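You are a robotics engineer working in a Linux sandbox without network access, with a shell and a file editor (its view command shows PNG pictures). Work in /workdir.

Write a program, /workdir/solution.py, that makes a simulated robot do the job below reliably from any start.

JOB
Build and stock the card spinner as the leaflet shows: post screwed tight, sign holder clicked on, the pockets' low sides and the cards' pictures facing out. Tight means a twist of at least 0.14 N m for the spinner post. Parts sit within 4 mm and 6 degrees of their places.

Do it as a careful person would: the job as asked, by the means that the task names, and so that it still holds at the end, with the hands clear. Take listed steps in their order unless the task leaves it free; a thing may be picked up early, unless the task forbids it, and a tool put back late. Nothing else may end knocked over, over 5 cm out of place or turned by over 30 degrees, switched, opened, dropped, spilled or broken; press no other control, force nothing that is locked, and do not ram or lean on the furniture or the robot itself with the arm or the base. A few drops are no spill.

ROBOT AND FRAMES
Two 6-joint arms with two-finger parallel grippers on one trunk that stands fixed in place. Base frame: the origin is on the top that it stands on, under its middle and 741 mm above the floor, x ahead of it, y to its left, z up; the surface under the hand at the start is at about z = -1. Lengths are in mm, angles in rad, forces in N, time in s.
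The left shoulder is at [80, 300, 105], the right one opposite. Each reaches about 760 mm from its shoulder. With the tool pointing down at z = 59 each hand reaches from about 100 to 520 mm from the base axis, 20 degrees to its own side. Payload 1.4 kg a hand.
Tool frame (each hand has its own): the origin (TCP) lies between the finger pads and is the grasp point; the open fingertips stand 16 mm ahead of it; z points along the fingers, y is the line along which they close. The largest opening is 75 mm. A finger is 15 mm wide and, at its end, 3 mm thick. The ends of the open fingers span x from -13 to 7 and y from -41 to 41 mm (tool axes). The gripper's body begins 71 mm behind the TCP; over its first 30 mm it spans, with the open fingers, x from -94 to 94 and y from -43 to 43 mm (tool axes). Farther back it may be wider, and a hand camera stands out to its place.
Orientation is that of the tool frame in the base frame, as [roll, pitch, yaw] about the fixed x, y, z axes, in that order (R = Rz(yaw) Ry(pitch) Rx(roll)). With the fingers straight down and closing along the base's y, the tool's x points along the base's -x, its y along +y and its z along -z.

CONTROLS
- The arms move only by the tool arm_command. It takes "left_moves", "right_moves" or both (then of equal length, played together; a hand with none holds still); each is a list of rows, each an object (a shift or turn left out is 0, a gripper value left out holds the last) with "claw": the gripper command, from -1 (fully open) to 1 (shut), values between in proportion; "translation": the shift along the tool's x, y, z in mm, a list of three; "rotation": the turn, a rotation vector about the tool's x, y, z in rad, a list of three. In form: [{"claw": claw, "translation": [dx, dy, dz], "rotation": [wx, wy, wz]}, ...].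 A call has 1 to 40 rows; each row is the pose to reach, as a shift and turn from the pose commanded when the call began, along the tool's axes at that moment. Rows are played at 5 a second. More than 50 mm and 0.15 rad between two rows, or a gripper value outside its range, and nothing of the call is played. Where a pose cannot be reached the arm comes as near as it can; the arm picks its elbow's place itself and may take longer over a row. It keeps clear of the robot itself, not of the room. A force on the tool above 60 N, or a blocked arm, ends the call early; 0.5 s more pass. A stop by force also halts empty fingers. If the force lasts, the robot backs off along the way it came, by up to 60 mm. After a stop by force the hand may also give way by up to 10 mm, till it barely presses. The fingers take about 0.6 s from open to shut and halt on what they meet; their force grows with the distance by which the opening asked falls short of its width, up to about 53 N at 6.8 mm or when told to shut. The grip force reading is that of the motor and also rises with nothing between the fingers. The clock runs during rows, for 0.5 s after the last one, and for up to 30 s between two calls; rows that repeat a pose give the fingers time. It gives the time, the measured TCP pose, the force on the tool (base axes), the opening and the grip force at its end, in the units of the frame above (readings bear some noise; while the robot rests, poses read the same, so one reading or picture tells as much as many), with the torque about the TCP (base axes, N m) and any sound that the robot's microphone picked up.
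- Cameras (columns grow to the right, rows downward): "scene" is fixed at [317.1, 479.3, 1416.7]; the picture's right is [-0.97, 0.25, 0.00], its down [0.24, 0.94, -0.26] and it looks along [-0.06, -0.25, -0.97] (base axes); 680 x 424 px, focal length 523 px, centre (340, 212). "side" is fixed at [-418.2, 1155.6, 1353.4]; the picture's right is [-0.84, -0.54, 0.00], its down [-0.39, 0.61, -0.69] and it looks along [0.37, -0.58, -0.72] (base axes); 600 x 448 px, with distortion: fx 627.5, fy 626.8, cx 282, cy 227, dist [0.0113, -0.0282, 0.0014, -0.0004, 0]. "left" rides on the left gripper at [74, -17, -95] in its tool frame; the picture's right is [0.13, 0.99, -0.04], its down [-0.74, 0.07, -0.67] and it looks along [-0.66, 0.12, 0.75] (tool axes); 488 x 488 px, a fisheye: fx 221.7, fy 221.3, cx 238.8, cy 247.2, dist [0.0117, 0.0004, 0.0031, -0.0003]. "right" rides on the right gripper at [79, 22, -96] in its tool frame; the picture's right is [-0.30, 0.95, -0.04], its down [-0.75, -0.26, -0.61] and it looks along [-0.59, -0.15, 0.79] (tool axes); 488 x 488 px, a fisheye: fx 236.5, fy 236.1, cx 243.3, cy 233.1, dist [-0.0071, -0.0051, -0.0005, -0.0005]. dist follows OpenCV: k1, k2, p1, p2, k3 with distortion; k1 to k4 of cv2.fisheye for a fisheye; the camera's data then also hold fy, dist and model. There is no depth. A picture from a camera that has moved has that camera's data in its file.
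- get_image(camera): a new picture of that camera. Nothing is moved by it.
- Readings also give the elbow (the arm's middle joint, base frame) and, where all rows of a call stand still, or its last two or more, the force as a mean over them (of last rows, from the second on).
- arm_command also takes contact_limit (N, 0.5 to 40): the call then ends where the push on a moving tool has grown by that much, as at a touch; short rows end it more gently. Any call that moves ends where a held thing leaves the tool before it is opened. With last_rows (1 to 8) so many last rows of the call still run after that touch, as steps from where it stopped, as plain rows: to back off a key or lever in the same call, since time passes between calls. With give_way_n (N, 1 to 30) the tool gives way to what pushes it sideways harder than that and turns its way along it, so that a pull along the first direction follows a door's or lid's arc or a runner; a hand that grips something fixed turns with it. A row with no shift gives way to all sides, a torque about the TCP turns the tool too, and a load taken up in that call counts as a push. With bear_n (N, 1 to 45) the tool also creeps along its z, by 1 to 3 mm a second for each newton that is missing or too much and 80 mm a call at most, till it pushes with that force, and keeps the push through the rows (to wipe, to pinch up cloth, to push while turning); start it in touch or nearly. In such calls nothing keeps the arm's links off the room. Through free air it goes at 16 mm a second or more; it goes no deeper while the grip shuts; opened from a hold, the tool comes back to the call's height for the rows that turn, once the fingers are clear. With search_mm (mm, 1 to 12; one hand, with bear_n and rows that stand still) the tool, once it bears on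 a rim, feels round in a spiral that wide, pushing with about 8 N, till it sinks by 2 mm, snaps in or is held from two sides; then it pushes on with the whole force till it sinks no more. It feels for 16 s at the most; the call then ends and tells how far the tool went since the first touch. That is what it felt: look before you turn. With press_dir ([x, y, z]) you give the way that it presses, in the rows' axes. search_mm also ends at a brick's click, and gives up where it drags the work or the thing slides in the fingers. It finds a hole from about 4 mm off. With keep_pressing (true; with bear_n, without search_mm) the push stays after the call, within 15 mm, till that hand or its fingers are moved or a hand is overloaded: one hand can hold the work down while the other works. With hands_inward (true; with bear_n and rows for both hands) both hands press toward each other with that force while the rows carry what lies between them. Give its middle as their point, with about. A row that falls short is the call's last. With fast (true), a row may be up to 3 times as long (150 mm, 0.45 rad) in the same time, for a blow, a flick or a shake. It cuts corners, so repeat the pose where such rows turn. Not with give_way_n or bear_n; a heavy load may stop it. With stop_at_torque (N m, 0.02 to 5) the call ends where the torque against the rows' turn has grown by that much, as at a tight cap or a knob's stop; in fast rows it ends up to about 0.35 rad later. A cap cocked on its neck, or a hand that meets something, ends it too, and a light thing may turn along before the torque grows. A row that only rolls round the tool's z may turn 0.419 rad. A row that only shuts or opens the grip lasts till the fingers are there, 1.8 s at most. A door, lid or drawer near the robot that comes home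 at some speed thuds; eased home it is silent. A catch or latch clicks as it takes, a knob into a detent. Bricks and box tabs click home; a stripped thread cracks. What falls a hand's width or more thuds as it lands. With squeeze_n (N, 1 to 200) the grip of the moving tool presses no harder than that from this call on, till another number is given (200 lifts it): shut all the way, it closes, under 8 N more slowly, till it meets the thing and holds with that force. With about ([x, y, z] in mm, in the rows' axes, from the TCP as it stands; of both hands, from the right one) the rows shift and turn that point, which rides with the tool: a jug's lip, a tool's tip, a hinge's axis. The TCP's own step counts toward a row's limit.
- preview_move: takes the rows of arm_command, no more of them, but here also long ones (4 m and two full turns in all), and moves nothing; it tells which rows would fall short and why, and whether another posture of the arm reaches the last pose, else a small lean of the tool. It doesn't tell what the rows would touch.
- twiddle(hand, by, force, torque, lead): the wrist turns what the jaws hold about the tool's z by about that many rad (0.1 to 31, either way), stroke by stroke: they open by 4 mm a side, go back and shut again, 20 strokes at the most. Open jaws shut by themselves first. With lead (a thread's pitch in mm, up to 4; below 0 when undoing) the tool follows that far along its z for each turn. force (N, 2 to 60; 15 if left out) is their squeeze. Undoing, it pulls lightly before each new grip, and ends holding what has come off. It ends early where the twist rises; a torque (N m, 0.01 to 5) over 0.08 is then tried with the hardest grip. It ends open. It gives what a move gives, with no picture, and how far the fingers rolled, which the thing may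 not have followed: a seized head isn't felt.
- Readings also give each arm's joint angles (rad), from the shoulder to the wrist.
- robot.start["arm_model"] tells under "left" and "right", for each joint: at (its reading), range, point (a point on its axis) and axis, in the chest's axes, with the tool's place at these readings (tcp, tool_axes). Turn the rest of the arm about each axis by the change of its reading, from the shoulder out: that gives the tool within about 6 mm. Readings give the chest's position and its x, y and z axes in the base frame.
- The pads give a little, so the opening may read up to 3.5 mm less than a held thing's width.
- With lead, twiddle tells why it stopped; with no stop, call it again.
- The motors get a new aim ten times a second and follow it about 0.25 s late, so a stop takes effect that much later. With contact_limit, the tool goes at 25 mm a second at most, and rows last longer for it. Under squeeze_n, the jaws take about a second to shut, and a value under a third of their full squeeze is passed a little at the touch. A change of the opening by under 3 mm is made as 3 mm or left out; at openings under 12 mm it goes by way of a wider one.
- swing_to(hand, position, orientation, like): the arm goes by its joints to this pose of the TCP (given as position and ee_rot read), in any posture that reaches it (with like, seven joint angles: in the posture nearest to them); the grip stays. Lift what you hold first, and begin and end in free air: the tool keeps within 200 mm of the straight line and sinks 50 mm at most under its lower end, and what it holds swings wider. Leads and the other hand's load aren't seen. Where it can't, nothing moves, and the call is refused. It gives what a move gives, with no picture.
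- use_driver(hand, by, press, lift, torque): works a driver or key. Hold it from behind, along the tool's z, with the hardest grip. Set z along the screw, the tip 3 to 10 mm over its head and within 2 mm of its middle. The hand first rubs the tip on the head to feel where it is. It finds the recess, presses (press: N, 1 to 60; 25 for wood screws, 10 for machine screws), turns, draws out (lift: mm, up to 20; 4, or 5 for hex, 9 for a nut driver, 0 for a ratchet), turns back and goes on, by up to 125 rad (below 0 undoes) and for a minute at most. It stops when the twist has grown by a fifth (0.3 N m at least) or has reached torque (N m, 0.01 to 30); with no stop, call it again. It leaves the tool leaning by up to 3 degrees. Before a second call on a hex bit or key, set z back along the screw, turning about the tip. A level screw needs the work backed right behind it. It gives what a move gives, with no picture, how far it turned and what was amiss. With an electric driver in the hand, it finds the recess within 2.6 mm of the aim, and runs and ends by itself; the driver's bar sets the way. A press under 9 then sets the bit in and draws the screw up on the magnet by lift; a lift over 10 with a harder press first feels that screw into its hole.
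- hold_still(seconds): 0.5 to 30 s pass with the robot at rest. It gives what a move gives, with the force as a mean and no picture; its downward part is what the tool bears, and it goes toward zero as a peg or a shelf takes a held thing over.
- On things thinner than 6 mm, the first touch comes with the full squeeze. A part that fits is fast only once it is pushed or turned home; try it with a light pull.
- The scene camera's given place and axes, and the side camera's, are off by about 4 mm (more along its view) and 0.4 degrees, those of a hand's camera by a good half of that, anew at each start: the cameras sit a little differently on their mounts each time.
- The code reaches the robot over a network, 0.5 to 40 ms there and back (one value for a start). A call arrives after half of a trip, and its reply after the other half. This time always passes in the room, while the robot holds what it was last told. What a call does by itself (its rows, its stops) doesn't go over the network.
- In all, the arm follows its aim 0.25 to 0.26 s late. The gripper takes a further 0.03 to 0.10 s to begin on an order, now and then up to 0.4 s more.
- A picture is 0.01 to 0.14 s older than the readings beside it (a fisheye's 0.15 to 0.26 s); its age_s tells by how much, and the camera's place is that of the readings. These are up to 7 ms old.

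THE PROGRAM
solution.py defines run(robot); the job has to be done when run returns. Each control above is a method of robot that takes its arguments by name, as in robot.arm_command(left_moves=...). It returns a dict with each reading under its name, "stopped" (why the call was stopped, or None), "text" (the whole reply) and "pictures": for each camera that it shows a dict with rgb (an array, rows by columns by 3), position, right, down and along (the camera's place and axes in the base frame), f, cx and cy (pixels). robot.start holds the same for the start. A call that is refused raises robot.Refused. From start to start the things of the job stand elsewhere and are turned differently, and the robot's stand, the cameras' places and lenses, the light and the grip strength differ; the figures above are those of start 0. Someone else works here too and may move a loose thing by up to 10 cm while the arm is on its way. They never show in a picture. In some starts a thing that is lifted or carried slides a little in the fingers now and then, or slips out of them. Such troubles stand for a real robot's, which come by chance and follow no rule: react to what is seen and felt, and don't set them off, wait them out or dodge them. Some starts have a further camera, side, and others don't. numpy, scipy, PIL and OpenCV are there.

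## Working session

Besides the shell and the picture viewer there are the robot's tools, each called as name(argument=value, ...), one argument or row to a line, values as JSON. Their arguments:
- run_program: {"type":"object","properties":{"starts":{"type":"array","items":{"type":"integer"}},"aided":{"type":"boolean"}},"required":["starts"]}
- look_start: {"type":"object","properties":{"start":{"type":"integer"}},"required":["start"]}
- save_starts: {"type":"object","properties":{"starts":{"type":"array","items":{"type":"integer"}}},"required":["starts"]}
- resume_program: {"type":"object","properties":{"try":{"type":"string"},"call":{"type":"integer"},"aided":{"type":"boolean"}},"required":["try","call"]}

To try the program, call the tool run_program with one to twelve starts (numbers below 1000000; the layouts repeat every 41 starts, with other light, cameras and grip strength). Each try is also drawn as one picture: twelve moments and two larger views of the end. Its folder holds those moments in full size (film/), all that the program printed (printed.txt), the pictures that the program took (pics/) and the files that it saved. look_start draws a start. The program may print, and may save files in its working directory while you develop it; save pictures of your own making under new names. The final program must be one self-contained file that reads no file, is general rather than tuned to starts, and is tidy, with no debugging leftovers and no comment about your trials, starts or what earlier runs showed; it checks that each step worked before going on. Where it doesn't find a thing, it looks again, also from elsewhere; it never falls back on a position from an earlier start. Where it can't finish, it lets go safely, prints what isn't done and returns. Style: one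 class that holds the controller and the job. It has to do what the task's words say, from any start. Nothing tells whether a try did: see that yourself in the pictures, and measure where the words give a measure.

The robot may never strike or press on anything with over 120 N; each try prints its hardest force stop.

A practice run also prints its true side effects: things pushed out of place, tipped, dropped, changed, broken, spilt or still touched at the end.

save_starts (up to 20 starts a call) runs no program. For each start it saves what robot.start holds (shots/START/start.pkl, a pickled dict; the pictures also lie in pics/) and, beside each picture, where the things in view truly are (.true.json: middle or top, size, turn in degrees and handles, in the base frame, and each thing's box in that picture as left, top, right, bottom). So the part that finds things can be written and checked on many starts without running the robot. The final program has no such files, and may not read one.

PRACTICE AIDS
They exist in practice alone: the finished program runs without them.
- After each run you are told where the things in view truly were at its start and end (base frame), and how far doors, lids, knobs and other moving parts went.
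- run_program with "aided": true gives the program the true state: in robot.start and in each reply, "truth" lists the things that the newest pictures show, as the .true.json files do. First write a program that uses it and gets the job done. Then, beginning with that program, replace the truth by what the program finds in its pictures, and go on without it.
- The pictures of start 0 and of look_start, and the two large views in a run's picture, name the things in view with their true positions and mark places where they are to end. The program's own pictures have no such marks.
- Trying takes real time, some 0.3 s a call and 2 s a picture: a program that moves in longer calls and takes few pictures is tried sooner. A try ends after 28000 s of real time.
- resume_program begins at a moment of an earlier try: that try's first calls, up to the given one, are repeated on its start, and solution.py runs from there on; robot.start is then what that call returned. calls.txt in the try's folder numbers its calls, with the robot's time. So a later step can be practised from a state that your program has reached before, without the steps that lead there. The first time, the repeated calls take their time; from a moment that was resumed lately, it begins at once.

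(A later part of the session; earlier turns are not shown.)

run_program(
  starts=[1000,1001,1002,1003,1004,1005,1006,1007,1008,1009],
)

```text
start 1000: the program ran to its end; ended at 2104 s after 1210 calls; force stops 0; side effects: none; picture: runs/069_start1000/film.png
truly, at the start (base frame, mm): thrust bearing middle [300.0, 458.0, 12.0], turned 159.0 degrees; spinner turntable middle [417.0, 569.0, 26.0], turned -175.0 degrees; oval sign middle [465.0, 403.0, 39.0], turned -80.0 degrees; card pocket middle [266.0, 108.0, 41.0], turned 73.0 degrees; sleeved greeting middle [238.0, 1.0, 73.0], turned -107.0 degrees; card pocket middle [310.0, 95.0, 41.0], turned 73.0 degrees; sleeved greeting middle [281.0, -13.0, 73.0], turned -107.0 degrees; card pocket middle [354.0, 82.0, 41.0], turned 73.0 degrees; sleeved greeting middle [325.0, -26.0, 73.0], turned -107.0 degrees; card pocket middle [397.0, 68.0, 41.0], turned 73.0 degrees; sleeved greeting middle [369.0, -39.0, 73.0], turned -107.0 degrees; card pocket middle [441.0, 55.0, 41.0], turned -107.0 degrees; sleeved greeting middle [412.0, -52.0, 73.0], turned -107.0 degrees; spinner post middle [418.0, 437.0, 65.0], turned 147.0 degrees; sign holder middle [352.0, 443.0, 21.0], turned 1.0 degrees; tea towel middle [221.0, -293.0, 19.0], its own corners [[196.0, -419.0, -1.0], [275.0, -294.0, 0.0], [215.0, -198.0, -1.0], [114.0, -340.0, -1.0]], 22% lying open
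truly, at the end (base frame, mm): thrust bearing middle [435.0, 268.0, 24.0], turned -70.0 degrees; spinner turntable middle [434.0, 267.0, 47.0], turned 42.0 degrees; oval sign middle [435.0, 268.0, 220.0], turned -1.0 degrees; card pocket middle [505.0, 298.0, 69.0], turned 114.0 degrees; sleeved greeting middle [357.0, 284.0, 106.0], turned -102.0 degrees; card pocket middle [426.0, 343.0, 69.0], turned -174.0 degrees; sleeved greeting middle [425.0, 346.0, 106.0], turned -174.0 degrees; card pocket middle [359.0, 283.0, 69.0], turned -102.0 degrees; sleeved greeting middle [505.0, 297.0, 106.0], turned 114.0 degrees; card pocket middle [486.0, 210.0, 69.0], turned 42.0 degrees; sleeved greeting middle [488.0, 210.0, 106.0], turned 41.0 degrees; card pocket middle [396.0, 201.0, 69.0], turned -30.0 degrees; sleeved greeting middle [396.0, 200.0, 106.0], turned -29.0 degrees; spinner post middle [435.0, 267.0, 127.0], turned -50.0 degrees; sign holder middle [435.0, 267.0, 190.0], turned -26.0 degrees; tea towel middle [221.0, -293.0, 19.0], its own corners [[196.0, -419.0, -1.0], [275.0, -294.0, 0.0], [215.0, -198.0, -1.0], [114.0, -340.0, -1.0]], 22% lying open
Looking again: the holder is not home yet.
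The spinner is built and stocked.

start 1001: the program ran to its end; ended at 1881 s after 1064 calls; force stops 0; side effects: none; picture: runs/069_start1001/film.png
truly, at the start (base frame, mm): thrust bearing middle [183.0, -129.0, 5.0], turned -138.0 degrees; spinner turntable middle [301.0, -19.0, 19.0], turned 25.0 degrees; oval sign middle [349.0, -192.0, 32.0], turned -70.0 degrees; card pocket middle [100.0, -471.0, 34.0], turned 71.0 degrees; sleeved greeting middle [68.0, -577.0, 66.0], turned -109.0 degrees; card pocket middle [143.0, -486.0, 34.0], turned 71.0 degrees; sleeved greeting middle [111.0, -591.0, 66.0], turned -109.0 degrees; card pocket middle [187.0, -500.0, 34.0], turned 71.0 degrees; sleeved greeting middle [154.0, -606.0, 66.0], turned -109.0 degrees; card pocket middle [230.0, -515.0, 34.0], turned 71.0 degrees; sleeved greeting middle [197.0, -620.0, 66.0], turned -109.0 degrees; card pocket middle [273.0, -529.0, 34.0], turned 71.0 degrees; sleeved greeting middle [241.0, -635.0, 66.0], turned -109.0 degrees; spinner post middle [301.0, -166.0, 58.0], turned 60.0 degrees; sign holder middle [235.0, -145.0, 15.0], turned 50.0 degrees; yellow t-shirt middle [353.0, 296.0, 20.0], its own corners (two of the hem, then the upper outer ends) [[385.0, 338.0, -7.0], [364.0, 275.0, -8.0], [353.0, 208.0, -7.0], [333.0, 368.0, -7.0]], the middle of its top edge [326.0, 246.0, 14.0], 20% lying open
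truly, at the end (base frame, mm): thrust bearing middle [268.0, -344.0, 17.0], turned -147.0 degrees; spinner turntable middle [268.0, -344.0, 40.0], turned 33.0 degrees; oval sign middle [268.0, -345.0, 213.0], turned -15.0 degrees; card pocket middle [197.0, -317.0, 62.0], turned -111.0 degrees; sleeved greeting middle [342.0, -323.0, 99.0], turned 105.0 degrees; card pocket middle [272.0, -268.0, 62.0], turned 177.0 degrees; sleeved greeting middle [273.0, -265.0, 99.0], turned 177.0 degrees; card pocket middle [220.0, -403.0, 62.0], turned -39.0 degrees; sleeved greeting middle [196.0, -316.0, 99.0], turned -112.0 degrees; card pocket middle [310.0, -408.0, 62.0], turned 33.0 degrees; sleeved greeting middle [310.0, -408.0, 99.0], turned 32.0 degrees; card pocket middle [342.0, -324.0, 62.0], turned 105.0 degrees; sleeved greeting middle [218.0, -406.0, 99.0], turned -39.0 degrees; spinner post middle [268.0, -344.0, 120.0], turned -152.0 degrees; sign holder middle [268.0, -344.0, 183.0], turned -12.0 degrees; yellow t-shirt middle [353.0, 296.0, 20.0], its own corners (two of the hem, then the upper outer ends) [[385.0, 338.0, -7.0], [364.0, 275.0, -8.0], [353.0, 208.0, -7.0], [333.0, 368.0, -7.0]], the middle of its top edge [326.0, 246.0, 14.0], 20% lying open
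The spinner is built and stocked.

start 1002: the program ran to its end; ended at 1194 s after 656 calls; force stops 0; side effects: none; picture: runs/069_start1002/film.png
truly, at the start (base frame, mm): thrust bearing middle [287.0, 310.0, 8.0], turned -153.0 degrees; spinner turntable middle [383.0, 425.0, 21.0], turned 152.0 degrees; oval sign middle [454.0, 265.0, 33.0], turned 101.0 degrees; card pocket middle [222.0, -48.0, 35.0], turned -97.0 degrees; sleeved greeting middle [211.0, -151.0, 65.0], turned -98.0 degrees; card pocket middle [264.0, -54.0, 35.0], turned 82.0 degrees; sleeved greeting middle [253.0, -157.0, 65.0], turned -98.0 degrees; card pocket middle [306.0, -60.0, 35.0], turned 82.0 degrees; sleeved greeting middle [295.0, -163.0, 65.0], turned -98.0 degrees; card pocket middle [348.0, -66.0, 35.0], turned 82.0 degrees; sleeved greeting middle [336.0, -168.0, 65.0], turned -98.0 degrees; card pocket middle [390.0, -72.0, 35.0], turned 82.0 degrees; sleeved greeting middle [378.0, -174.0, 65.0], turned -98.0 degrees; spinner post middle [389.0, 272.0, 57.0], turned -127.0 degrees; sign holder middle [338.0, 278.0, 17.0], turned 167.0 degrees; turntable board middle [378.0, 391.0, 6.0], turned -100.0 degrees
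truly, at the end (base frame, mm): thrust bearing middle [389.0, 110.0, 19.0], turned 122.0 degrees; spinner turntable middle [389.0, 111.0, 40.0], turned 160.0 degrees; oval sign middle [454.0, 265.0, 33.0], turned 101.0 degrees; card pocket middle [409.0, 42.0, 61.0], turned 16.0 degrees; sleeved greeting middle [211.0, -151.0, 65.0], turned -98.0 degrees; card pocket middle [333.0, 154.0, 61.0], turned -127.0 degrees; sleeved greeting middle [253.0, -157.0, 65.0], turned -98.0 degrees; card pocket middle [330.0, 71.0, 61.0], turned -56.0 degrees; sleeved greeting middle [295.0, -163.0, 65.0], turned -98.0 degrees; card pocket middle [413.0, 178.0, 61.0], turned 160.0 degrees; sleeved greeting middle [337.0, -169.0, 65.0], turned -98.0 degrees; card pocket middle [460.0, 113.0, 68.0], turned 89.0 degrees; sleeved greeting middle [378.0, -175.0, 65.0], turned -98.0 degrees; spinner post middle [389.0, 111.0, 115.0], turned 49.0 degrees; sign holder middle [338.0, 278.0, 17.0], turned 167.0 degrees; tea towel middle [211.0, -453.0, 16.0], its own corners [[194.0, -580.0, -4.0], [264.0, -449.0, -3.0], [197.0, -358.0, -4.0], [107.0, -507.0, -4.0]], 22% lying open
Looking again: the pocket has turned in the fingers.
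Stopping: no hand can take the pocket to its place.
Not done: the pockets in their slots, the cards in the pockets, the holder clicked on, the sign in its holder.

start 1003: the program ran to its end; ended at 1917 s after 1073 calls; force stops 0; side effects: none; picture: runs/069_start1003/film.png
truly, at the start (base frame, mm): thrust bearing middle [292.0, 53.0, 7.0], turned 115.0 degrees; spinner turntable middle [375.0, 171.0, 20.0], turned 52.0 degrees; oval sign middle [448.0, 57.0, 31.0], turned -13.0 degrees; card pocket middle [223.0, -287.0, 33.0], turned 79.0 degrees; sleeved greeting middle [207.0, -385.0, 62.0], turned -101.0 degrees; card pocket middle [263.0, -295.0, 33.0], turned 79.0 degrees; sleeved greeting middle [247.0, -393.0, 62.0], turned -101.0 degrees; card pocket middle [303.0, -303.0, 33.0], turned -101.0 degrees; sleeved greeting middle [287.0, -401.0, 62.0], turned -101.0 degrees; card pocket middle [343.0, -311.0, 33.0], turned -100.0 degrees; sleeved greeting middle [327.0, -408.0, 62.0], turned -101.0 degrees; card pocket middle [383.0, -318.0, 33.0], turned 79.0 degrees; sleeved greeting middle [367.0, -416.0, 62.0], turned -101.0 degrees; spinner post middle [403.0, 22.0, 54.0], turned -67.0 degrees; sign holder middle [341.0, 48.0, 16.0], turned 168.0 degrees; tea towel middle [202.0, -688.0, 16.0], its own corners [[187.0, -815.0, -4.0], [256.0, -684.0, -3.0], [189.0, -593.0, -4.0], [99.0, -743.0, -4.0]], 22% lying open
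truly, at the end (base frame, mm): thrust bearing middle [390.0, -120.0, 18.0], turned 96.0 degrees; spinner turntable middle [389.0, -121.0, 38.0], turned 55.0 degrees; oval sign middle [389.0, -120.0, 193.0], turned 30.0 degrees; card pocket middle [368.0, -55.0, 58.0], turned -161.0 degrees; sleeved greeting middle [448.0, -160.0, 91.0], turned 55.0 degrees; card pocket middle [369.0, -186.0, 58.0], turned -17.0 degrees; sleeved greeting middle [447.0, -79.0, 91.0], turned 127.0 degrees; card pocket middle [445.0, -160.0, 58.0], turned 55.0 degrees; sleeved greeting middle [368.0, -55.0, 91.0], turned -161.0 degrees; card pocket middle [321.0, -121.0, 58.0], turned -89.0 degrees; sleeved greeting middle [368.0, -187.0, 91.0], turned -17.0 degrees; card pocket middle [445.0, -80.0, 58.0], turned 127.0 degrees; sleeved greeting middle [322.0, -121.0, 91.0], turned -89.0 degrees; spinner post middle [389.0, -120.0, 110.0], turned 17.0 degrees; sign holder middle [389.0, -120.0, 167.0], turned 156.0 degrees; pocket rack middle [294.0, -350.0, 8.0], turned -101.0 degrees
Looking again: the holder is not home yet.
The spinner is built and stocked.

start 1004: the program ran to its end; ended at 2211 s after 1239 calls; force stops 0; side effects: none; picture: runs/069_start1004/film.png
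truly, at the start (base frame, mm): thrust bearing middle [296.0, 277.0, 13.0], turned 18.0 degrees; spinner turntable middle [401.0, 390.0, 26.0], turned 95.0 degrees; oval sign middle [455.0, 249.0, 38.0], turned 77.0 degrees; card pocket middle [224.0, -51.0, 40.0], turned 79.0 degrees; sleeved greeting middle [201.0, -154.0, 71.0], turned -101.0 degrees; card pocket middle [267.0, -59.0, 40.0], turned 79.0 degrees; sleeved greeting middle [244.0, -162.0, 71.0], turned -101.0 degrees; card pocket middle [309.0, -67.0, 40.0], turned 79.0 degrees; sleeved greeting middle [287.0, -170.0, 71.0], turned -101.0 degrees; card pocket middle [352.0, -75.0, 40.0], turned 79.0 degrees; sleeved greeting middle [330.0, -178.0, 71.0], turned -101.0 degrees; card pocket middle [395.0, -83.0, 40.0], turned -102.0 degrees; sleeved greeting middle [372.0, -186.0, 71.0], turned -101.0 degrees; spinner post middle [396.0, 268.0, 63.0], turned -132.0 degrees; sign holder middle [347.0, 265.0, 22.0], turned 1.0 degrees; turntable board middle [393.0, 356.0, 11.0], turned -103.0 degrees
truly, at the end (base frame, mm): thrust bearing middle [349.0, 77.0, 24.0], turned -27.0 degrees; spinner turntable middle [350.0, 77.0, 46.0], turned -113.0 degrees; oval sign middle [349.0, 77.0, 211.0], turned 150.0 degrees; card pocket middle [387.0, 14.0, 67.0], turned 31.0 degrees; sleeved greeting middle [423.0, 95.0, 102.0], turned 103.0 degrees; card pocket middle [301.0, 22.0, 67.0], turned -41.0 degrees; sleeved greeting middle [356.0, 152.0, 102.0], turned 176.0 degrees; card pocket middle [282.0, 106.0, 67.0], turned -113.0 degrees; sleeved greeting middle [387.0, 12.0, 102.0], turned 31.0 degrees; card pocket middle [356.0, 150.0, 67.0], turned 176.0 degrees; sleeved greeting middle [300.0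, 20.0, 102.0], turned -41.0 degrees; card pocket middle [421.0, 93.0, 67.0], turned 103.0 degrees; sleeved greeting middle [282.0, 107.0, 102.0], turned -114.0 degrees; spinner post middle [349.0, 77.0, 123.0], turned -140.0 degrees; sign holder middle [349.0, 77.0, 183.0], turned -28.0 degrees; tea towel middle [201.0, -456.0, 21.0], its own corners [[184.0, -583.0, 0.0], [255.0, -453.0, 2.0], [188.0, -362.0, 0.0], [97.0, -511.0, 0.0]], 22% lying open
Looking again: the holder is not home yet.
The spinner is built and stocked.

start 1005: the program ran to its end; ended at 2000 s after 1103 calls; force stops 0; side effects: none; picture: runs/069_start1005/film.png
truly, at the start (base frame, mm): thrust bearing middle [265.0, 389.0, 12.0], turned -137.0 degrees; spinner turntable middle [360.0, 513.0, 25.0], turned -128.0 degrees; oval sign middle [399.0, 373.0, 37.0], turned -82.0 degrees; card pocket middle [210.0, 14.0, 40.0], turned 86.0 degrees; sleeved greeting middle [200.0, -92.0, 71.0], turned -93.0 degrees; card pocket middle [254.0, 12.0, 40.0], turned 87.0 degrees; sleeved greeting middle [244.0, -95.0, 71.0], turned -93.0 degrees; card pocket middle [298.0, 9.0, 40.0], turned 87.0 degrees; sleeved greeting middle [288.0, -97.0, 71.0], turned -93.0 degrees; card pocket middle [342.0, 7.0, 40.0], turned 86.0 degrees; sleeved greeting middle [332.0, -100.0, 71.0], turned -93.0 degrees; card pocket middle [386.0, 5.0, 40.0], turned 87.0 degrees; sleeved greeting middle [376.0, -102.0, 71.0], turned -93.0 degrees; spinner post middle [359.0, 391.0, 62.0], turned 124.0 degrees; sign holder middle [317.0, 382.0, 21.0], turned -22.0 degrees; spinner foot middle [389.0, 184.0, 39.0], turned -67.0 degrees
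truly, at the end (base frame, mm): thrust bearing middle [389.0, 183.0, 23.0], turned 44.0 degrees; spinner turntable middle [389.0, 184.0, 45.0], turned 12.0 degrees; oval sign middle [389.0, 184.0, 212.0], turned -15.0 degrees; card pocket middle [334.0, 234.0, 67.0], turned -131.0 degrees; sleeved greeting middle [419.0, 255.0, 102.0], turned 156.0 degrees; card pocket middle [325.0, 147.0, 67.0], turned -60.0 degrees; sleeved greeting middle [334.0, 233.0, 102.0], turned -130.0 degrees; card pocket middle [419.0, 252.0, 67.0], turned 156.0 degrees; sleeved greeting middle [463.0, 176.0, 102.0], turned 83.0 degrees; card pocket middle [404.0, 112.0, 67.0], turned 12.0 degrees; sleeved greeting middle [404.0, 111.0, 102.0], turned 12.0 degrees; card pocket middle [463.0, 177.0, 67.0], turned 84.0 degrees; sleeved greeting middle [324.0, 148.0, 102.0], turned -60.0 degrees; spinner post middle [389.0, 184.0, 123.0], turned -121.0 degrees; sign holder middle [389.0, 184.0, 184.0], turned -53.0 degrees; tea towel middle [235.0, -366.0, 20.0], its own corners [[228.0, -494.0, -1.0], [288.0, -359.0, 1.0], [215.0, -273.0, -1.0], [135.0, -428.0, -1.0]], 22% lying open
Looking again: the post cannot be turned in this grip.
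The spinner is built and stocked.

start 1006: the program ran to its end; ended at 2036 s after 1137 calls; force stops 0; side effects: none; picture: runs/069_start1006/film.png
truly, at the start (base frame, mm): thrust bearing middle [255.0, 143.0, 12.0], turned -146.0 degrees; spinner turntable middle [353.0, 261.0, 26.0], turned 173.0 degrees; oval sign middle [411.0, 136.0, 38.0], turned 85.0 degrees; card pocket middle [210.0, -232.0, 40.0], turned 78.0 degrees; sleeved greeting middle [186.0, -335.0, 71.0], turned -102.0 degrees; card pocket middle [253.0, -241.0, 40.0], turned 78.0 degrees; sleeved greeting middle [228.0, -344.0, 71.0], turned -102.0 degrees; card pocket middle [295.0, -250.0, 40.0], turned -101.0 degrees; sleeved greeting middle [271.0, -353.0, 71.0], turned -102.0 degrees; card pocket middle [338.0, -258.0, 40.0], turned 78.0 degrees; sleeved greeting middle [314.0, -361.0, 71.0], turned -102.0 degrees; card pocket middle [381.0, -267.0, 40.0], turned 78.0 degrees; sleeved greeting middle [356.0, -370.0, 71.0], turned -102.0 degrees; spinner post middle [342.0, 114.0, 62.0], turned 47.0 degrees; sign holder middle [306.0, 134.0, 21.0], turned 89.0 degrees; turntable board middle [347.0, 227.0, 11.0], turned -100.0 degrees
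truly, at the end (base frame, mm): thrust bearing middle [372.0, -61.0, 23.0], turned -172.0 degrees; spinner turntable middle [372.0, -61.0, 46.0], turned -134.0 degrees; oval sign middle [372.0, -61.0, 211.0], turned 135.0 degrees; card pocket middle [384.0, -133.0, 67.0], turned 10.0 degrees; sleeved greeting middle [383.0, -134.0, 102.0], turned 10.0 degrees; card pocket middle [445.0, -72.0, 67.0], turned 82.0 degrees; sleeved greeting middle [405.0, 5.0, 102.0], turned 153.0 degrees; card pocket middle [307.0, -96.0, 67.0], turned -62.0 degrees; sleeved greeting middle [307.0, -96.0, 102.0], turned -62.0 degrees; card pocket middle [404.0, 5.0, 67.0], turned 153.0 degrees; sleeved greeting middle [319.0, -10.0, 102.0], turned -134.0 degrees; card pocket middle [319.0, -10.0, 67.0], turned -134.0 degrees; sleeved greeting middle [447.0, -71.0, 102.0], turned 82.0 degrees; spinner post middle [372.0, -61.0, 123.0], turned -29.0 degrees; sign holder middle [372.0, -61.0, 183.0], turned 59.0 degrees; tea towel middle [195.0, -617.0, 20.0], its own corners [[183.0, -744.0, 0.0], [249.0, -612.0, 1.0], [179.0, -523.0, 0.0], [93.0, -675.0, 0.0]], 22% lying open
The spinner is built and stocked.

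start 1007: the program ran to its end; ended at 2299 s after 1269 calls; force stops 0; side effects: none; picture: runs/069_start1007/film.png
truly, at the start (base frame, mm): thrust bearing middle [286.0, 309.0, 9.0], turned -116.0 degrees; spinner turntable middle [383.0, 439.0, 23.0], turned -6.0 degrees; oval sign middle [441.0, 301.0, 35.0], turned -70.0 degrees; card pocket middle [235.0, -44.0, 37.0], turned 84.0 degrees; sleeved greeting middle [222.0, -155.0, 70.0], turned -95.0 degrees; card pocket middle [280.0, -48.0, 37.0], turned 85.0 degrees; sleeved greeting middle [267.0, -159.0, 70.0], turned -95.0 degrees; card pocket middle [326.0, -52.0, 37.0], turned 85.0 degrees; sleeved greeting middle [313.0, -163.0, 70.0], turned -95.0 degrees; card pocket middle [371.0, -56.0, 37.0], turned 85.0 degrees; sleeved greeting middle [358.0, -167.0, 70.0], turned -95.0 degrees; card pocket middle [417.0, -60.0, 37.0], turned 85.0 degrees; sleeved greeting middle [404.0, -171.0, 70.0], turned -95.0 degrees; spinner post middle [409.0, 291.0, 61.0], turned -106.0 degrees; sign holder middle [361.0, 301.0, 18.0], turned 105.0 degrees; turntable board middle [378.0, 403.0, 7.0], turned -97.0 degrees
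truly, at the end (base frame, mm): thrust bearing middle [395.0, 102.0, 20.0], turned 13.0 degrees; spinner turntable middle [395.0, 103.0, 43.0], turned -108.0 degrees; oval sign middle [395.0, 103.0, 217.0], turned -30.0 degrees; card pocket middle [395.0, 180.0, 65.0], turned 180.0 degrees; sleeved greeting middle [467.0, 127.0, 102.0], turned 108.0 degrees; card pocket middle [468.0, 126.0, 65.0], turned 108.0 degrees; sleeved greeting middle [394.0, 183.0, 102.0], turned 180.0 degrees; card pocket middle [322.0, 127.0, 65.0], turned -108.0 degrees; sleeved greeting middle [442.0, 39.0, 102.0], turned 36.0 degrees; card pocket middle [349.0, 41.0, 65.0], turned -36.0 degrees; sleeved greeting middle [348.0, 41.0, 102.0], turned -36.0 degrees; card pocket middle [440.0, 40.0, 65.0], turned 36.0 degrees; sleeved greeting middle [322.0, 127.0, 102.0], turned -108.0 degrees; spinner post middle [394.0, 103.0, 124.0], turned 61.0 degrees; sign holder middle [394.0, 103.0, 187.0], turned 75.0 degrees; tea towel middle [252.0, -453.0, 16.0], its own corners [[242.0, -581.0, -5.0], [305.0, -447.0, -3.0], [233.0, -360.0, -5.0], [151.0, -514.0, -5.0]], 22% lying open
The spinner is built and stocked.

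start 1008: the program ran to its end; ended at 2125 s after 1202 calls; force stops 0; side effects: none; picture: runs/069_start1008/film.png
truly, at the start (base frame, mm): thrust bearing middle [207.0, 249.0, 8.0], turned 53.0 degrees; spinner turntable middle [282.0, 377.0, 21.0], turned -120.0 degrees; oval sign middle [341.0, 262.0, 32.0], turned 67.0 degrees; card pocket middle [168.0, -121.0, 34.0], turned 94.0 degrees; sleeved greeting middle [171.0, -223.0, 64.0], turned -86.0 degrees; card pocket middle [210.0, -119.0, 34.0], turned 94.0 degrees; sleeved greeting middle [213.0, -220.0, 64.0], turned -86.0 degrees; card pocket middle [251.0, -116.0, 34.0], turned 94.0 degrees; sleeved greeting middle [255.0, -217.0, 64.0], turned -86.0 degrees; card pocket middle [293.0, -113.0, 34.0], turned 94.0 degrees; sleeved greeting middle [296.0, -215.0, 64.0], turned -86.0 degrees; card pocket middle [335.0, -110.0, 34.0], turned -87.0 degrees; sleeved greeting middle [338.0, -212.0, 64.0], turned -86.0 degrees; spinner post middle [312.0, 264.0, 56.0], turned -177.0 degrees; sign holder middle [257.0, 249.0, 16.0], turned -146.0 degrees; turntable board middle [282.0, 343.0, 6.0], turned -90.0 degrees
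truly, at the end (base frame, mm): thrust bearing middle [329.0, 99.0, 18.0], turned 70.0 degrees; spinner turntable middle [329.0, 99.0, 40.0], turned -173.0 degrees; oval sign middle [329.0, 99.0, 198.0], turned -165.0 degrees; card pocket middle [260.0, 112.0, 60.0], turned -101.0 degrees; sleeved greeting middle [260.0, 113.0, 94.0], turned -101.0 degrees; card pocket middle [377.0, 47.0, 60.0], turned 43.0 degrees; sleeved greeting middle [395.0, 129.0, 94.0], turned 115.0 degrees; card pocket middle [393.0, 129.0, 60.0], turned 115.0 degrees; sleeved greeting middle [320.0, 171.0, 94.0], turned -173.0 degrees; card pocket middle [295.0, 37.0, 60.0], turned -27.0 degrees; sleeved greeting middle [378.0, 47.0, 94.0], turned 44.0 degrees; card pocket middle [319.0, 169.0, 60.0], turned -173.0 degrees; sleeved greeting middle [295.0, 35.0, 94.0], turned -27.0 degrees; spinner post middle [328.0, 99.0, 114.0], turned -41.0 degrees; sign holder middle [328.0, 99.0, 171.0], turned -131.0 degrees; tea towel middle [192.0, -512.0, 16.0], its own corners [[184.0, -640.0, -4.0], [245.0, -505.0, -3.0], [172.0, -419.0, -4.0], [92.0, -574.0, -4.0]], 22% lying open
The spinner is built and stocked.

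start 1009: the program ran to its end; ended at 2188 s after 1209 calls; force stops 0; side effects: none; picture: runs/069_start1009/film.png
truly, at the start (base frame, mm): thrust bearing middle [268.0, 94.0, 9.0], turned 96.0 degrees; spinner turntable middle [352.0, 226.0, 23.0], turned 18.0 degrees; oval sign middle [437.0, 72.0, 35.0], turned 39.0 degrees; card pocket middle [228.0, -285.0, 37.0], turned 84.0 degrees; sleeved greeting middle [213.0, -391.0, 68.0], turned -96.0 degrees; card pocket middle [272.0, -290.0, 37.0], turned 84.0 degrees; sleeved greeting middle [257.0, -396.0, 68.0], turned -96.0 degrees; card pocket middle [316.0, -295.0, 37.0], turned 84.0 degrees; sleeved greeting middle [301.0, -401.0, 68.0], turned -96.0 degrees; card pocket middle [360.0, -299.0, 37.0], turned 84.0 degrees; sleeved greeting middle [345.0, -406.0, 68.0], turned -96.0 degrees; card pocket middle [404.0, -304.0, 37.0], turned 84.0 degrees; sleeved greeting middle [388.0, -410.0, 68.0], turned -96.0 degrees; spinner post middle [358.0, 73.0, 60.0], turned 107.0 degrees; sign holder middle [321.0, 92.0, 18.0], turned -115.0 degrees; tea towel middle [242.0, -686.0, 17.0], its own corners [[234.0, -814.0, -4.0], [296.0, -679.0, -2.0], [223.0, -593.0, -4.0], [142.0, -748.0, -4.0]], 22% lying open
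truly, at the end (base frame, mm): thrust bearing middle [405.0, -126.0, 20.0], turned -58.0 degrees; spinner turntable middle [405.0, -125.0, 43.0], turned -154.0 degrees; oval sign middle [405.0, -125.0, 210.0], turned 30.0 degrees; card pocket middle [392.0, -198.0, 64.0], turned -9.0 degrees; sleeved greeting middle [372.0, -56.0, 100.0], turned -154.0 degrees; card pocket middle [471.0, -160.0, 64.0], turned 63.0 degrees; sleeved greeting middle [330.0, -138.0, 100.0], turned -81.0 degrees; card pocket middle [332.0, -136.0, 64.0], turned -81.0 degrees; sleeved greeting middle [459.0, -75.0, 100.0], turned 134.0 degrees; card pocket middle [372.0, -58.0, 64.0], turned -154.0 degrees; sleeved greeting middle [471.0, -159.0, 100.0], turned 62.0 degrees; card pocket middle [458.0, -73.0, 64.0], turned 134.0 degrees; sleeved greeting middle [392.0, -198.0, 100.0], turned -9.0 degrees; spinner post middle [405.0, -125.0, 121.0], turned -124.0 degrees; sign holder middle [405.0, -125.0, 182.0], turned -147.0 degrees; yellow t-shirt middle [346.0, 500.0, 24.0], its own corners (two of the hem, then the upper outer ends) [[370.0, 546.0, -3.0], [360.0, 481.0, -3.0], [361.0, 413.0, -3.0], [314.0, 568.0, -3.0]], the middle of its top edge [328.0, 446.0, 18.0], 20% lying open
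Looking again: the holder is not home yet.
The spinner is built and stocked.
```

View /workdir/runs/069_start1002/film.png

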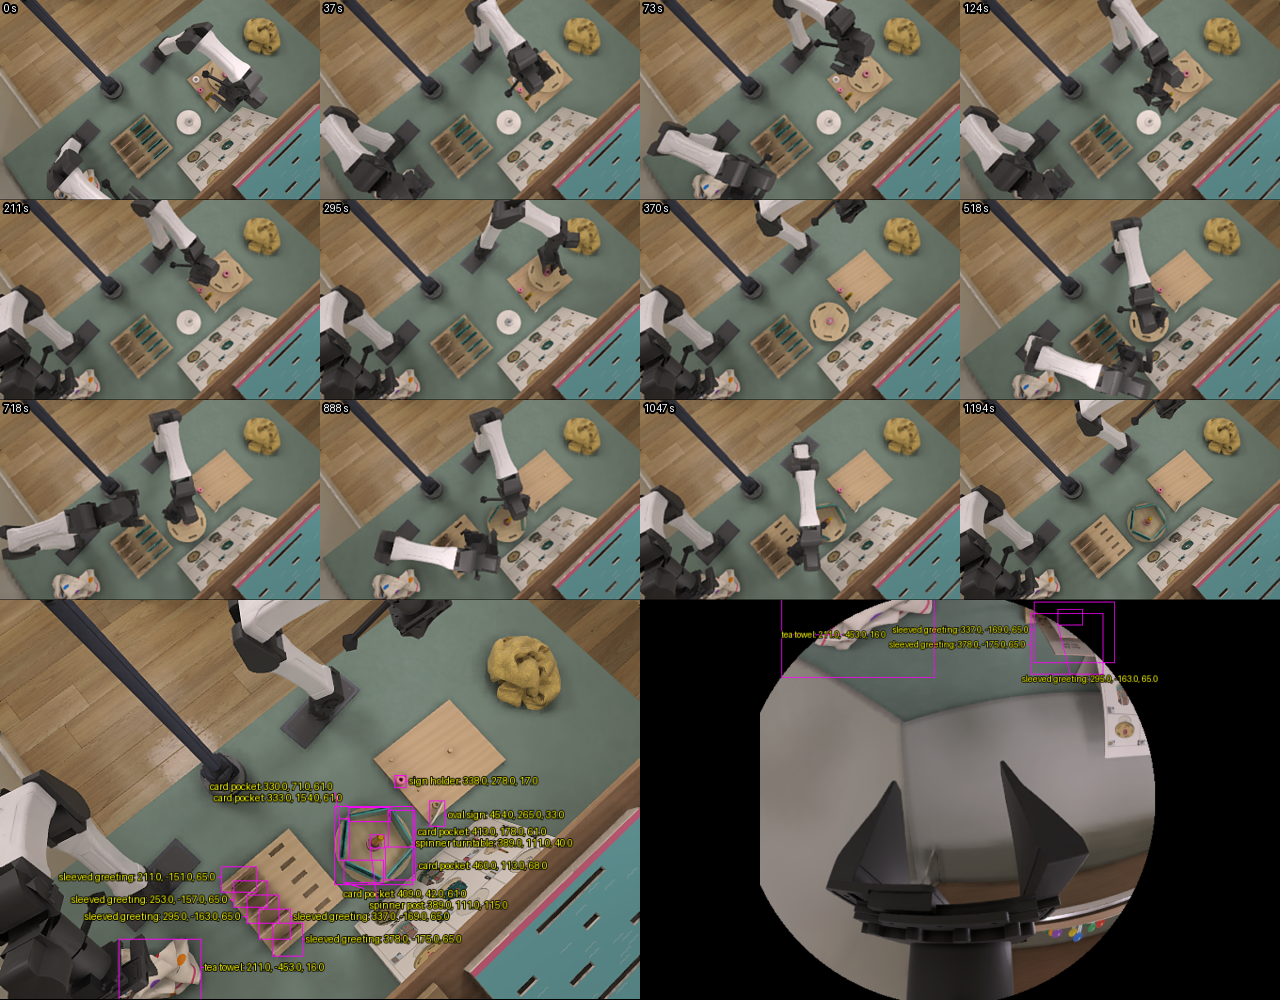

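```bash
cd /workdir && cp solution.py final_069.py && cp -r src src_069 && ls runs/069_start1002 && tail -60 runs/069_start1002/calls.txt | cut -c1-150; cat src/p_hand.py
```

```text
calls.txt
film
film.png
pics
printed.txt
solution.py
597 1017.5 s arm_command
598 1018.4 s arm_command
599 1019.4 s arm_command
600 1020.1 s arm_command
601 1020.9 s arm_command
602 1022.4 s arm_command
603 1024.0 s arm_command
604 1025.0 s hold_still
605 1025.0 s get_image
606 1026.1 s hold_still
607 1026.2 s get_image
608 1036.1 s arm_command
609 1039.6 s arm_command
610 1047.4 s arm_command
611 1048.4 s hold_still
612 1048.4 s get_image
613 1050.7 s arm_command
614 1052.1 s arm_command
615 1053.6 s arm_command
616 1055.0 s arm_command
617 1056.3 s arm_command
618 1057.7 s arm_command
619 1059.0 s arm_command
620 1060.4 s arm_command
621 1061.7 s arm_command
622 1063.1 s arm_command
623 1064.6 s arm_command
624 1066.4 s arm_command
625 1072.1 s arm_command
626 1076.9 s arm_command
627 1078.0 s hold_still
628 1078.0 s get_image
629 1079.1 s hold_still
630 1079.1 s get_image
631 1110.8 s arm_command
632 1112.2 s arm_command
633 1113.5 s arm_command
634 1114.6 s hold_still
635 1114.6 s get_image
636 1115.7 s hold_still
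637 1115.7 s get_image
638 1143.6 s arm_command
639 1147.6 s arm_command
640 1148.7 s hold_still
641 1148.7 s get_image
642 1153.0 s arm_command
643 1154.0 s hold_still
644 1154.0 s get_image
645 1157.7 s arm_command
646 1158.7 s hold_still
647 1158.8 s get_image
648 1180.6 s arm_command
649 1181.6 s arm_command
650 1182.5 s arm_command
651 1183.5 s arm_command
652 1184.6 s arm_command
653 1185.4 s arm_command
654 1186.7 s arm_command
655 1189.1 s arm_command
656 1194.1 s arm_command

    # ------------------------------------------------------------------------ planning a move

    def strain(self, hand, tool, gap, touching):
        """How near a tool pose brings an arm to the end of its reach, or to other things, and how
        much lower it takes one finger than the other."""
        joints = self.motors(hand, tool)
        room = joint_room(joints)
        clearance = self.clearance(hand, joints, gap, touching=touching) if room > 0.03 else -1
        if clearance < 0:
            return np.inf
        stretch = norm(chain(hand, joints)[0][3] - ARM_ROOT[hand])
        return (3 * max(0, 1 - clearance / 16) ** 2 + max(0, 2.5 - clearance) + max(0, 1 - room / 0.2) ** 2
                + max(0, stretch - 400) / 100 + 0.3 * joints[4] ** 2 + 30 * max(0, abs(tool[2, 1]) - 0.1))

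    def way_out(self, hand, kind, pose, grip, touching=()):
        """The strain and the pose at which the open fingers are clear of a thing: above it, drawn
        back from it, or beside it."""
        tool = pose @ grip
        height = apply(pose, kind.shape.corners)[:, 2].max() - apply(tool, PAD * UP)[2] + 22
        width = 18 - apply(inverse(grip), kind.shape.corners)[:, 0].min()
        ways = [(0.0, height * UP), (0.0, tool[:3, 2] * height / tool[2, 2]),
                (1.0, -width * unit(tool[:3, 0] * [1, 1, 0]) / abs(tool[2, 2]))]
        best = np.inf, shift(z=height) @ tool
        for detour, way in ways:
            if detour < best[0]:
                clear = shift(*way) @ tool
                best = min(best, (detour + self.strain(hand, clear, kind.opening, touching), clear), key=FIRST)
        return best

    def awkwardness(self, hand, kind, pose, grip, rise, touching):
        """The greatest strain in gripping a thing at a pose, lifting it there and leaving it."""
        worst = 0
        for height in (rise, 0):
            worst = max(worst, self.strain(hand, shift(z=height) @ pose @ grip, kind.opening, touching))
            if worst == np.inf:
                return worst
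        return max(worst, self.way_out(hand, kind, pose, grip, touching)[0])

    def stack(self, thing):
        """A thing and all that sits on it."""
        return [thing] + [each for other in self.things if other.on is thing for each in self.stack(other)]

    def seats(self, kind):
        """The free seats for a kind of part on the spinner."""
        parts = self.stack(self.foot)
        taken = [part.pose[:3, 3] for part in parts if part.kind.name.endswith(kind.name)]
        return [seat_on(host, pose, kind.depth) for host in parts if host.kind.name == kind.host for pose in kind.seats
                if all(norm((host.pose @ pose)[:3, 3] - place) > 20 for place in taken)]

    def headroom(self, seat):
        """How high over its seat a thing is clear of it."""
        return seat.depth + HOVER + 6 + self.size * (HIGH_WALL - LOW_WALL) * (seat.on.kind.name == "pocket")

    def is_shallow(self, kind, grip):
        """Whether a grip has the edge of a pocket or the sign by the fingertips alone."""
        return kind.thickness < 6 and apply(grip, PAD * UP)[2] > kind.shape.corners[:, 2].max() - 6

    def way_to_take(self, thing, hand, grip):
        """The cost of picking a thing up with a hand and grip, and its turn that the grip is for."""
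        kind, (_, off_middle, height) = thing.kind, apply(grip, PAD * UP)
        strain, angle = min((self.awkwardness(hand, kind, thing.pose @ turn(2, angle), grip, kind.rise, [thing]), angle)
                            for angle in kind.alike)
        unsure = 1.5 * self.is_shallow(kind, grip) + max(0, height / self.size - 85) / 40
        return strain + 2.5 * (1 + grip[2, 2]) + (off_middle / 30) ** 2 + unsure, angle

    def way_to_place(self, thing, hand, grip, seats):
        """The cost and the seat, of some, to which a hand takes a thing most easily in a grip."""
        swivelling = 2 if self.is_shallow(thing.kind, grip) else 10
        return min(((self.awkwardness(hand, thing.kind, seat.on.pose @ seat.pose, swivelled(grip, seat.swivel),
                                      self.headroom(seat), [thing, seat.on])
                     + (swivelling + 2 * abs(seat.swivel)) * (seat.swivel != 0), seat) for seat in seats),
                   key=FIRST, default=(np.inf, None))

    def spun_for(self, thing):
        """What is turned to bring a part within reach: the sign itself in its cup, or else the turntable."""
        return thing if thing is self.sign else self.turntable

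    def plan(self, things, seats, spins=(0.0,)):
        """The least awkward way to take one of some things to one of some seats, after one of some spins."""
        spun, spinning = self.spun_for(things[0]), len(spins) > 1
        best, unspun, placings = SimpleNamespace(cost=np.inf), spun.pose, {}
        self.relocate(spun, shift(z=-1000 * spinning) @ unspun)    # as if spun out of the way
        ways = [(0 if spinning and thing is spun else self.way_to_take(thing, hand, grip)[0], thing, hand, grip)
                for thing in things for grip in thing.kind.grips for hand in HANDS]
        for spin in sorted(spins, key=abs):
            self.relocate(spun, unspun @ turn(2, spin))
            toil, placings = (0.8 + 0.2 * abs(spin)) * (spin != 0), placings if spun is self.sign else {}
            for least, thing, hand, grip in sorted(ways, key=FIRST):
                if least + toil >= best.cost:
                    break
                if (hand, id(grip)) not in placings:
                    placings[hand, id(grip)] = self.way_to_place(thing, hand, grip, seats)
                placing, seat = placings[hand, id(grip)]
                if least + toil + placing < best.cost:
                    taking, angle = self.way_to_take(thing, hand, grip)
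                    if taking + toil + placing < best.cost:
                        seat = seat_on(seat.on, seat.pose @ turn(2, -angle), seat.depth, seat.swivel)
                        best = SimpleNamespace(cost=taking + toil + placing, thing=thing, hand=hand, spin=spin,
                                               seat=seat, grip=turn(2, angle) @ grip)
        self.relocate(spun, unspun)
        return best

    def resting_places(self, thing):
        """Free seats away from the spinner, where a part can be left and gripped anew."""
        kind = thing.kind
        if kind.name in ("pocket", "card"):
            row = CARD_ROW * (kind.name == "card")
            places = [(self.rack, (x, row, RACK), TAB, (0, np.pi)) for x in RACK_PLACES]
        else:
            yaws = np.arange(0, 180, 30) * DEG if kind.name == "sign" else np.arange(0, 360, 90) * DEG
            places = [(self.board, place, 0, yaws) for place in rim(60, 0, 4)[:, :3]]
            places += [(self.rack, (x, 42, RACK), 0, yaws) for x in RACK_PLACES[::2]]
        seats = [seat_on(on, upright(self.size * np.array(place), yaw), self.size * depth)
                 for on, place, depth, yaws in places for yaw in yaws]

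        def is_free(seat):
            corners = apply(seat.on.pose @ seat.pose, kind.shape.corners)
            return all(distance_to(shape, apply(inverse(pose), corners)).min() > 12
                       for shape, pose in self.bodies(thing, seat.on))

        return list(filter(is_free, seats))

    def plan_relay(self, thing, seats, spins):
        """The least awkward way to set a thing down so that it can be taken on to one of some seats."""
        options, pose = [(np.inf, None)], thing.pose
        for place in self.resting_places(thing):
            first = self.plan([thing], [place])
            if first.cost < min(options, key=FIRST)[0]:
                thing.pose = place.on.pose @ place.pose
                options.append((first.cost + self.plan([thing], seats, spins).cost, first))
                thing.pose = pose
        return min(options, key=FIRST)

    def plan_room(self, thing):
        """A way to set the holder or the sign aside, if the stocked spinner would keep the hands from it."""
        pose, places = thing.pose, []
        below = self.holder.kind.seats[0] if thing is self.sign else np.eye(4)
        seats = [seat_on(self.post, below @ each, thing.kind.depth) for each in thing.kind.seats]
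        self.add("stock", self.turntable.pose)
        cost = min(self.way_to_take(thing, hand, grip)[0] for grip in thing.kind.grips for hand in HANDS)
        if cost > (6 if thing is self.sign else 2.6):
            for place in self.resting_places(thing):
                thing.pose = place.on.pose @ place.pose
                places += [place] if self.plan([thing], seats).cost < 3 else []
        thing.pose = pose
        self.things.pop()
        return self.plan([thing], places)

    def plan_spin(self, spun, angle):
        """The hand, the part and the grip that turn a thing farthest toward an angle, and the steps of that turn."""
        unspun, steps = spun.pose, []
        options = [(0.0, hand, part, turn(2, alike) @ grip) for part in self.stack(spun) if len(self.stack(part)) == 1
                   for grip in part.kind.grips if abs(apply(grip, PAD * UP)[1]) < 1
                   for alike in part.kind.alike for hand in HANDS]
        for step in np.linspace(0, angle, int(abs(angle) / 0.11) + 2):
            self.relocate(spun, unspun @ turn(2, step))
            going = [(max(cost, self.awkwardness(hand, part.kind, part.pose, grip, 0, [part]) + 1 + grip[2, 2]),
                      hand, part, grip) for cost, hand, part, grip in options]
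            going = [option for option in going if option[0] < (4.5 if spun is self.sign else 3)]
            if not going:
                break
            options, steps = going, steps + [step]
        self.relocate(spun, unspun)
        return *min(options, key=lambda option: option[0] + (option[2].kind.name != "pocket"))[1:], steps

    def seats_for(self, thing):
        """The free seats for a part; the sign may be turned in the fingers on the way."""
        seats = self.seats(thing.kind)
        return seats + [seat_on(seat.on, seat.pose, seat.depth, angle * DEG)
                        for seat in seats[::2] for angle in (-48, -32, -16, 16, 32, 48) if thing is self.sign]

    def plan_regrip(self, thing):
        """The way to take hold of a part in its seat again, by a grip as upright as may be if it is to be
        pushed; failing others, by the last one."""
        seat, ways = thing.move.seat, [(99.0, thing.move.hand, thing.move.grip)]
        for hand, grip in itertools.product(HANDS, thing.kind.grips):
            cost, angle = self.way_to_take(thing, hand, grip)
            ways.append((cost + 6 * norm(grip[:2, 2]) * (thing is not self.post), hand, turn(2, angle) @ grip))
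        cost, hand, grip = min(ways, key=FIRST)
        return SimpleNamespace(cost=cost, thing=thing, hand=hand, spin=0.0, seat=seat, grip=grip)

    def plan_held(self, hand, seats):
        """The way for a thing that is already in a hand: to one of some seats, or else to a resting place."""
        thing, grip = self.arms[hand].held, inverse(self.arms[hand].in_hand)
        cost, seat = self.way_to_place(thing, hand, grip, seats)
        if cost == np.inf:
            cost, seat = self.way_to_place(thing, hand, grip, self.resting_places(thing))
        return SimpleNamespace(cost=cost, thing=thing, hand=hand, spin=0.0, seat=seat, grip=grip)

    def next_move(self, waiting):
        """The plan for the next of some parts of one kind: to its seat, or to a better place."""
        kind, bare = waiting[0].kind, len(self.stack(self.turntable)) == 1
        seats, spins = self.seats_for(waiting[0]), [0.0]
        for hand, arm in self.arms.items():
            if arm.held:
                return self.plan_held(hand, seats if arm.held.kind is kind else [])
        if self.root(waiting[0]) is self.foot:
            return self.plan_regrip(waiting[0])
        for thing in (self.holder, self.sign) if bare and kind.name == "pocket" else ():
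            if (move := self.plan_room(thing)).cost < np.inf:
                return move
        waiting = [thing for thing in waiting if not thing.on] or waiting    # what is astray comes first
        if kind.name == "sign":
            spins += self.plan_spin(self.sign, 1.6)[3][3::2] + self.plan_spin(self.sign, -1.6)[3][3::2]
        elif waiting[0].on and not bare:
            spins = np.arange(-168, 181, 12) * DEG
        move = self.plan(waiting, seats, spins)
        if move.cost > (15 if kind.name == "sign" else 5):    # the sign barely stands by itself
            cost, relay = min((self.plan_relay(thing, self.seats(kind), spins) for thing in waiting), key=FIRST)
            move = relay if cost + 1 < move.cost else move
        return move
```

```bash
cd /workdir && for d in runs/*; do n=${d##*start}; if [[ $n =~ ^[0-9]+$ ]] && [ $((n % 41)) -eq 35 ]; then echo "== $d"; tail -2 $d/printed.txt | cut -c1-150; [ -f $d/trace.txt ] && dev/tt $(basename $d) "(MOVE|LIFT) turntable" 160 | head -5; fi; done; echo; for d in runs/06[5-8]*; do [ -f $d/trace.txt ] && echo "$(basename $d) $(dev/tt $(basename $d) '(MOVE|LIFT) turntable' 160 | head -3 | sed 's/turntable//; s/swivel.*//' | tr '\n' '|')"; done
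```

```text
== runs/053_start363
Stopping: the foot is lost or has fallen over.
Not done: the turntable on the bearing, the post screwed tight, the pockets in their slots, the cards in the pockets, the holder clicked on, the sign 
MOVE turntable left 0.97 to foot pitch 40 0. 0. 26. swivel 0 call 174 t 299.5
== runs/054_start363
F [-2.3, 6.9, 18.8] [263.11 173.29  25.68] [269.7  129.13  17.96]
AttributeError: 'types.SimpleNamespace' object has no attribute 'in_hand'
== runs/055_start363
True
AttributeError: 'types.SimpleNamespace' object has no attribute 'hand'
== runs/056_start363
25 12 [-10.   4.  10.   1.   3.   1.] [  1.   5. -18.] [([268.0, 256.0, 26.0], -107.0, 1)] [([258.0, 160.0, 10.0], -52.0, 0)]
25 15 [-9.  3. 13.  1.  2.  0.] [ -1.   4. -16.] [([270.0, 256.0, 26.0], -108.0, 1)] [([259.0, 160.0, 10.0], -52.0, 0)]
== runs/057_start363
RuntimeError: the turntable does not come free
LIFT turntable 11. -6.5 14.5 0.3 -2.9 -3.4
LIFT turntable 13.5 -7.4 6.2 6.8 -6.8 11.1
== runs/068_start527
Stopping: the turntable cannot be made out in the fingers.
Not done: the turntable on the bearing, the post screwed tight, the pockets in their slots, the cards in the pockets, the holder clicked on, the sign 
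MOVE turntable left 1 to foot pitch 40 0. 0. 26. swivel 0 call 175 t 313.9
LIFT turntable 11.8 -4. 13.5 0. 0. 0.
LIFT turntable 12.1 -3.4 2.5 7.1 -2.4 13.5
MOVE turntable left 0 to board pitch 7 7. 2. 24. swivel 0 call 207 t 404.1
MOVE turntable right 2.66 to foot pitch -40 0. 0. 26. swivel 0 call 271 t 528.0

065_start500 
066_start503 
067_start412 MOVE  left 0.38 to foot pitch 32 0. 0. 28. |LIFT  -3.7 -3.5 -0.2 -0.5 0.4 -2. |
067_start474 MOVE  left 0.38 to foot pitch -16 0. 0. 27. |LIFT  0.5 0.3 5.9 1. -1.4 -2.2|
067_start496 MOVE  left 0.62 to foot pitch 40 0. 0. 24. |LIFT  -1.7 0.9 2.1 -0. -0.5 -1.5|
067_start500 MOVE  left 0 to foot pitch 0 0. 0. 24. |LIFT  1.1 0.5 3.4 -0.6 0.3 -1.4|
067_start526 MOVE  left 0.47 to foot pitch 32 0. 0. 25. |LIFT  -1.9 -0.8 2.8 1.5 -0.1 -0.8|
067_start529 MOVE  left 0.7 to foot pitch 40 0. 0. 25. |LIFT  0. 0.4 3.2 -0.8 0.8 -1.9|
067_start530 MOVE  left 0 to foot pitch 0 0. 0. 25. |LIFT  -0.9 -0.9 2.9 0. 0. 0.|
067_start531 MOVE  left 0.39 to foot pitch 32 0. 0. 27. |LIFT  -2.4 -1.4 -0.7 0. 0. 0.|
067_start532 
067_start536 MOVE  left 0.05 to foot pitch -8 0. 0. 25. |LIFT  2.2 0.5 2.8 -0.8 0.6 -2. |
068_start527 MOVE  left 1 to foot pitch 40 0. 0. 26. |LIFT  11.8 -4. 13.5 0. 0. 0.|LIFT  12.1 -3.4 2.5 7.1 -2.4 13.5|
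068_start532 MOVE  left 0.02 to foot pitch 0 0. 0. 25. |LIFT  0.4 2.9 8.2 -2.6 -0.9 -1.6|LIFT  0.9 0.5 -0.2 -2.3 0.8 6.6|
068_start534 MOVE  left 0.38 to foot pitch 32 0. 0. 27. |LIFT  1.8 0.7 4.7 0. 0. 0.|
068_start539 MOVE  left 0 to foot pitch 0 0. 0. 25. |LIFT  0.3 0.7 5.8 -2.1 0. -1.9|
068_start543 MOVE  left 0.63 to foot pitch 32 0. 0. 26. |LIFT  -1.8 1.4 1.3 0. 0. 0.|
068_start548 MOVE  right 0 to foot pitch 0 0. 0. 25. |LIFT  1.3 1.5 6.6 0.7 -1.2 -1.3|LIFT  0.8 1. 0.6 1.5 -0.3 5.3|
068_start553 MOVE  left 0.24 to foot pitch 24 0. 0. 26. |LIFT  3.9 0.1 8.5 -0.7 -0. -2.7|LIFT  1.4 -0.2 -0.7 1.6 0.1 5.9|
068_start557 MOVE  left 0 to foot pitch 0 0. 0. 25. |LIFT  1.1 -0.2 4.3 -0.2 0.7 -0.5|
068_start562 MOVE  left 1.13 to foot pitch 40 0. 0. 25. |LIFT  7.3 -2.2 8.1 -0.3 0.1 -1.4|LIFT  3. -1.1 -0.3 4. -1.2 6.7|
068_start573 MOVE  left 0.02 to foot pitch 0 0. 0. 25. |LIFT  -0.5 3.6 10.9 1.2 0.2 -2.5|LIFT  -0.3 1.4 0.4 0.9 2.4 8.4|
```

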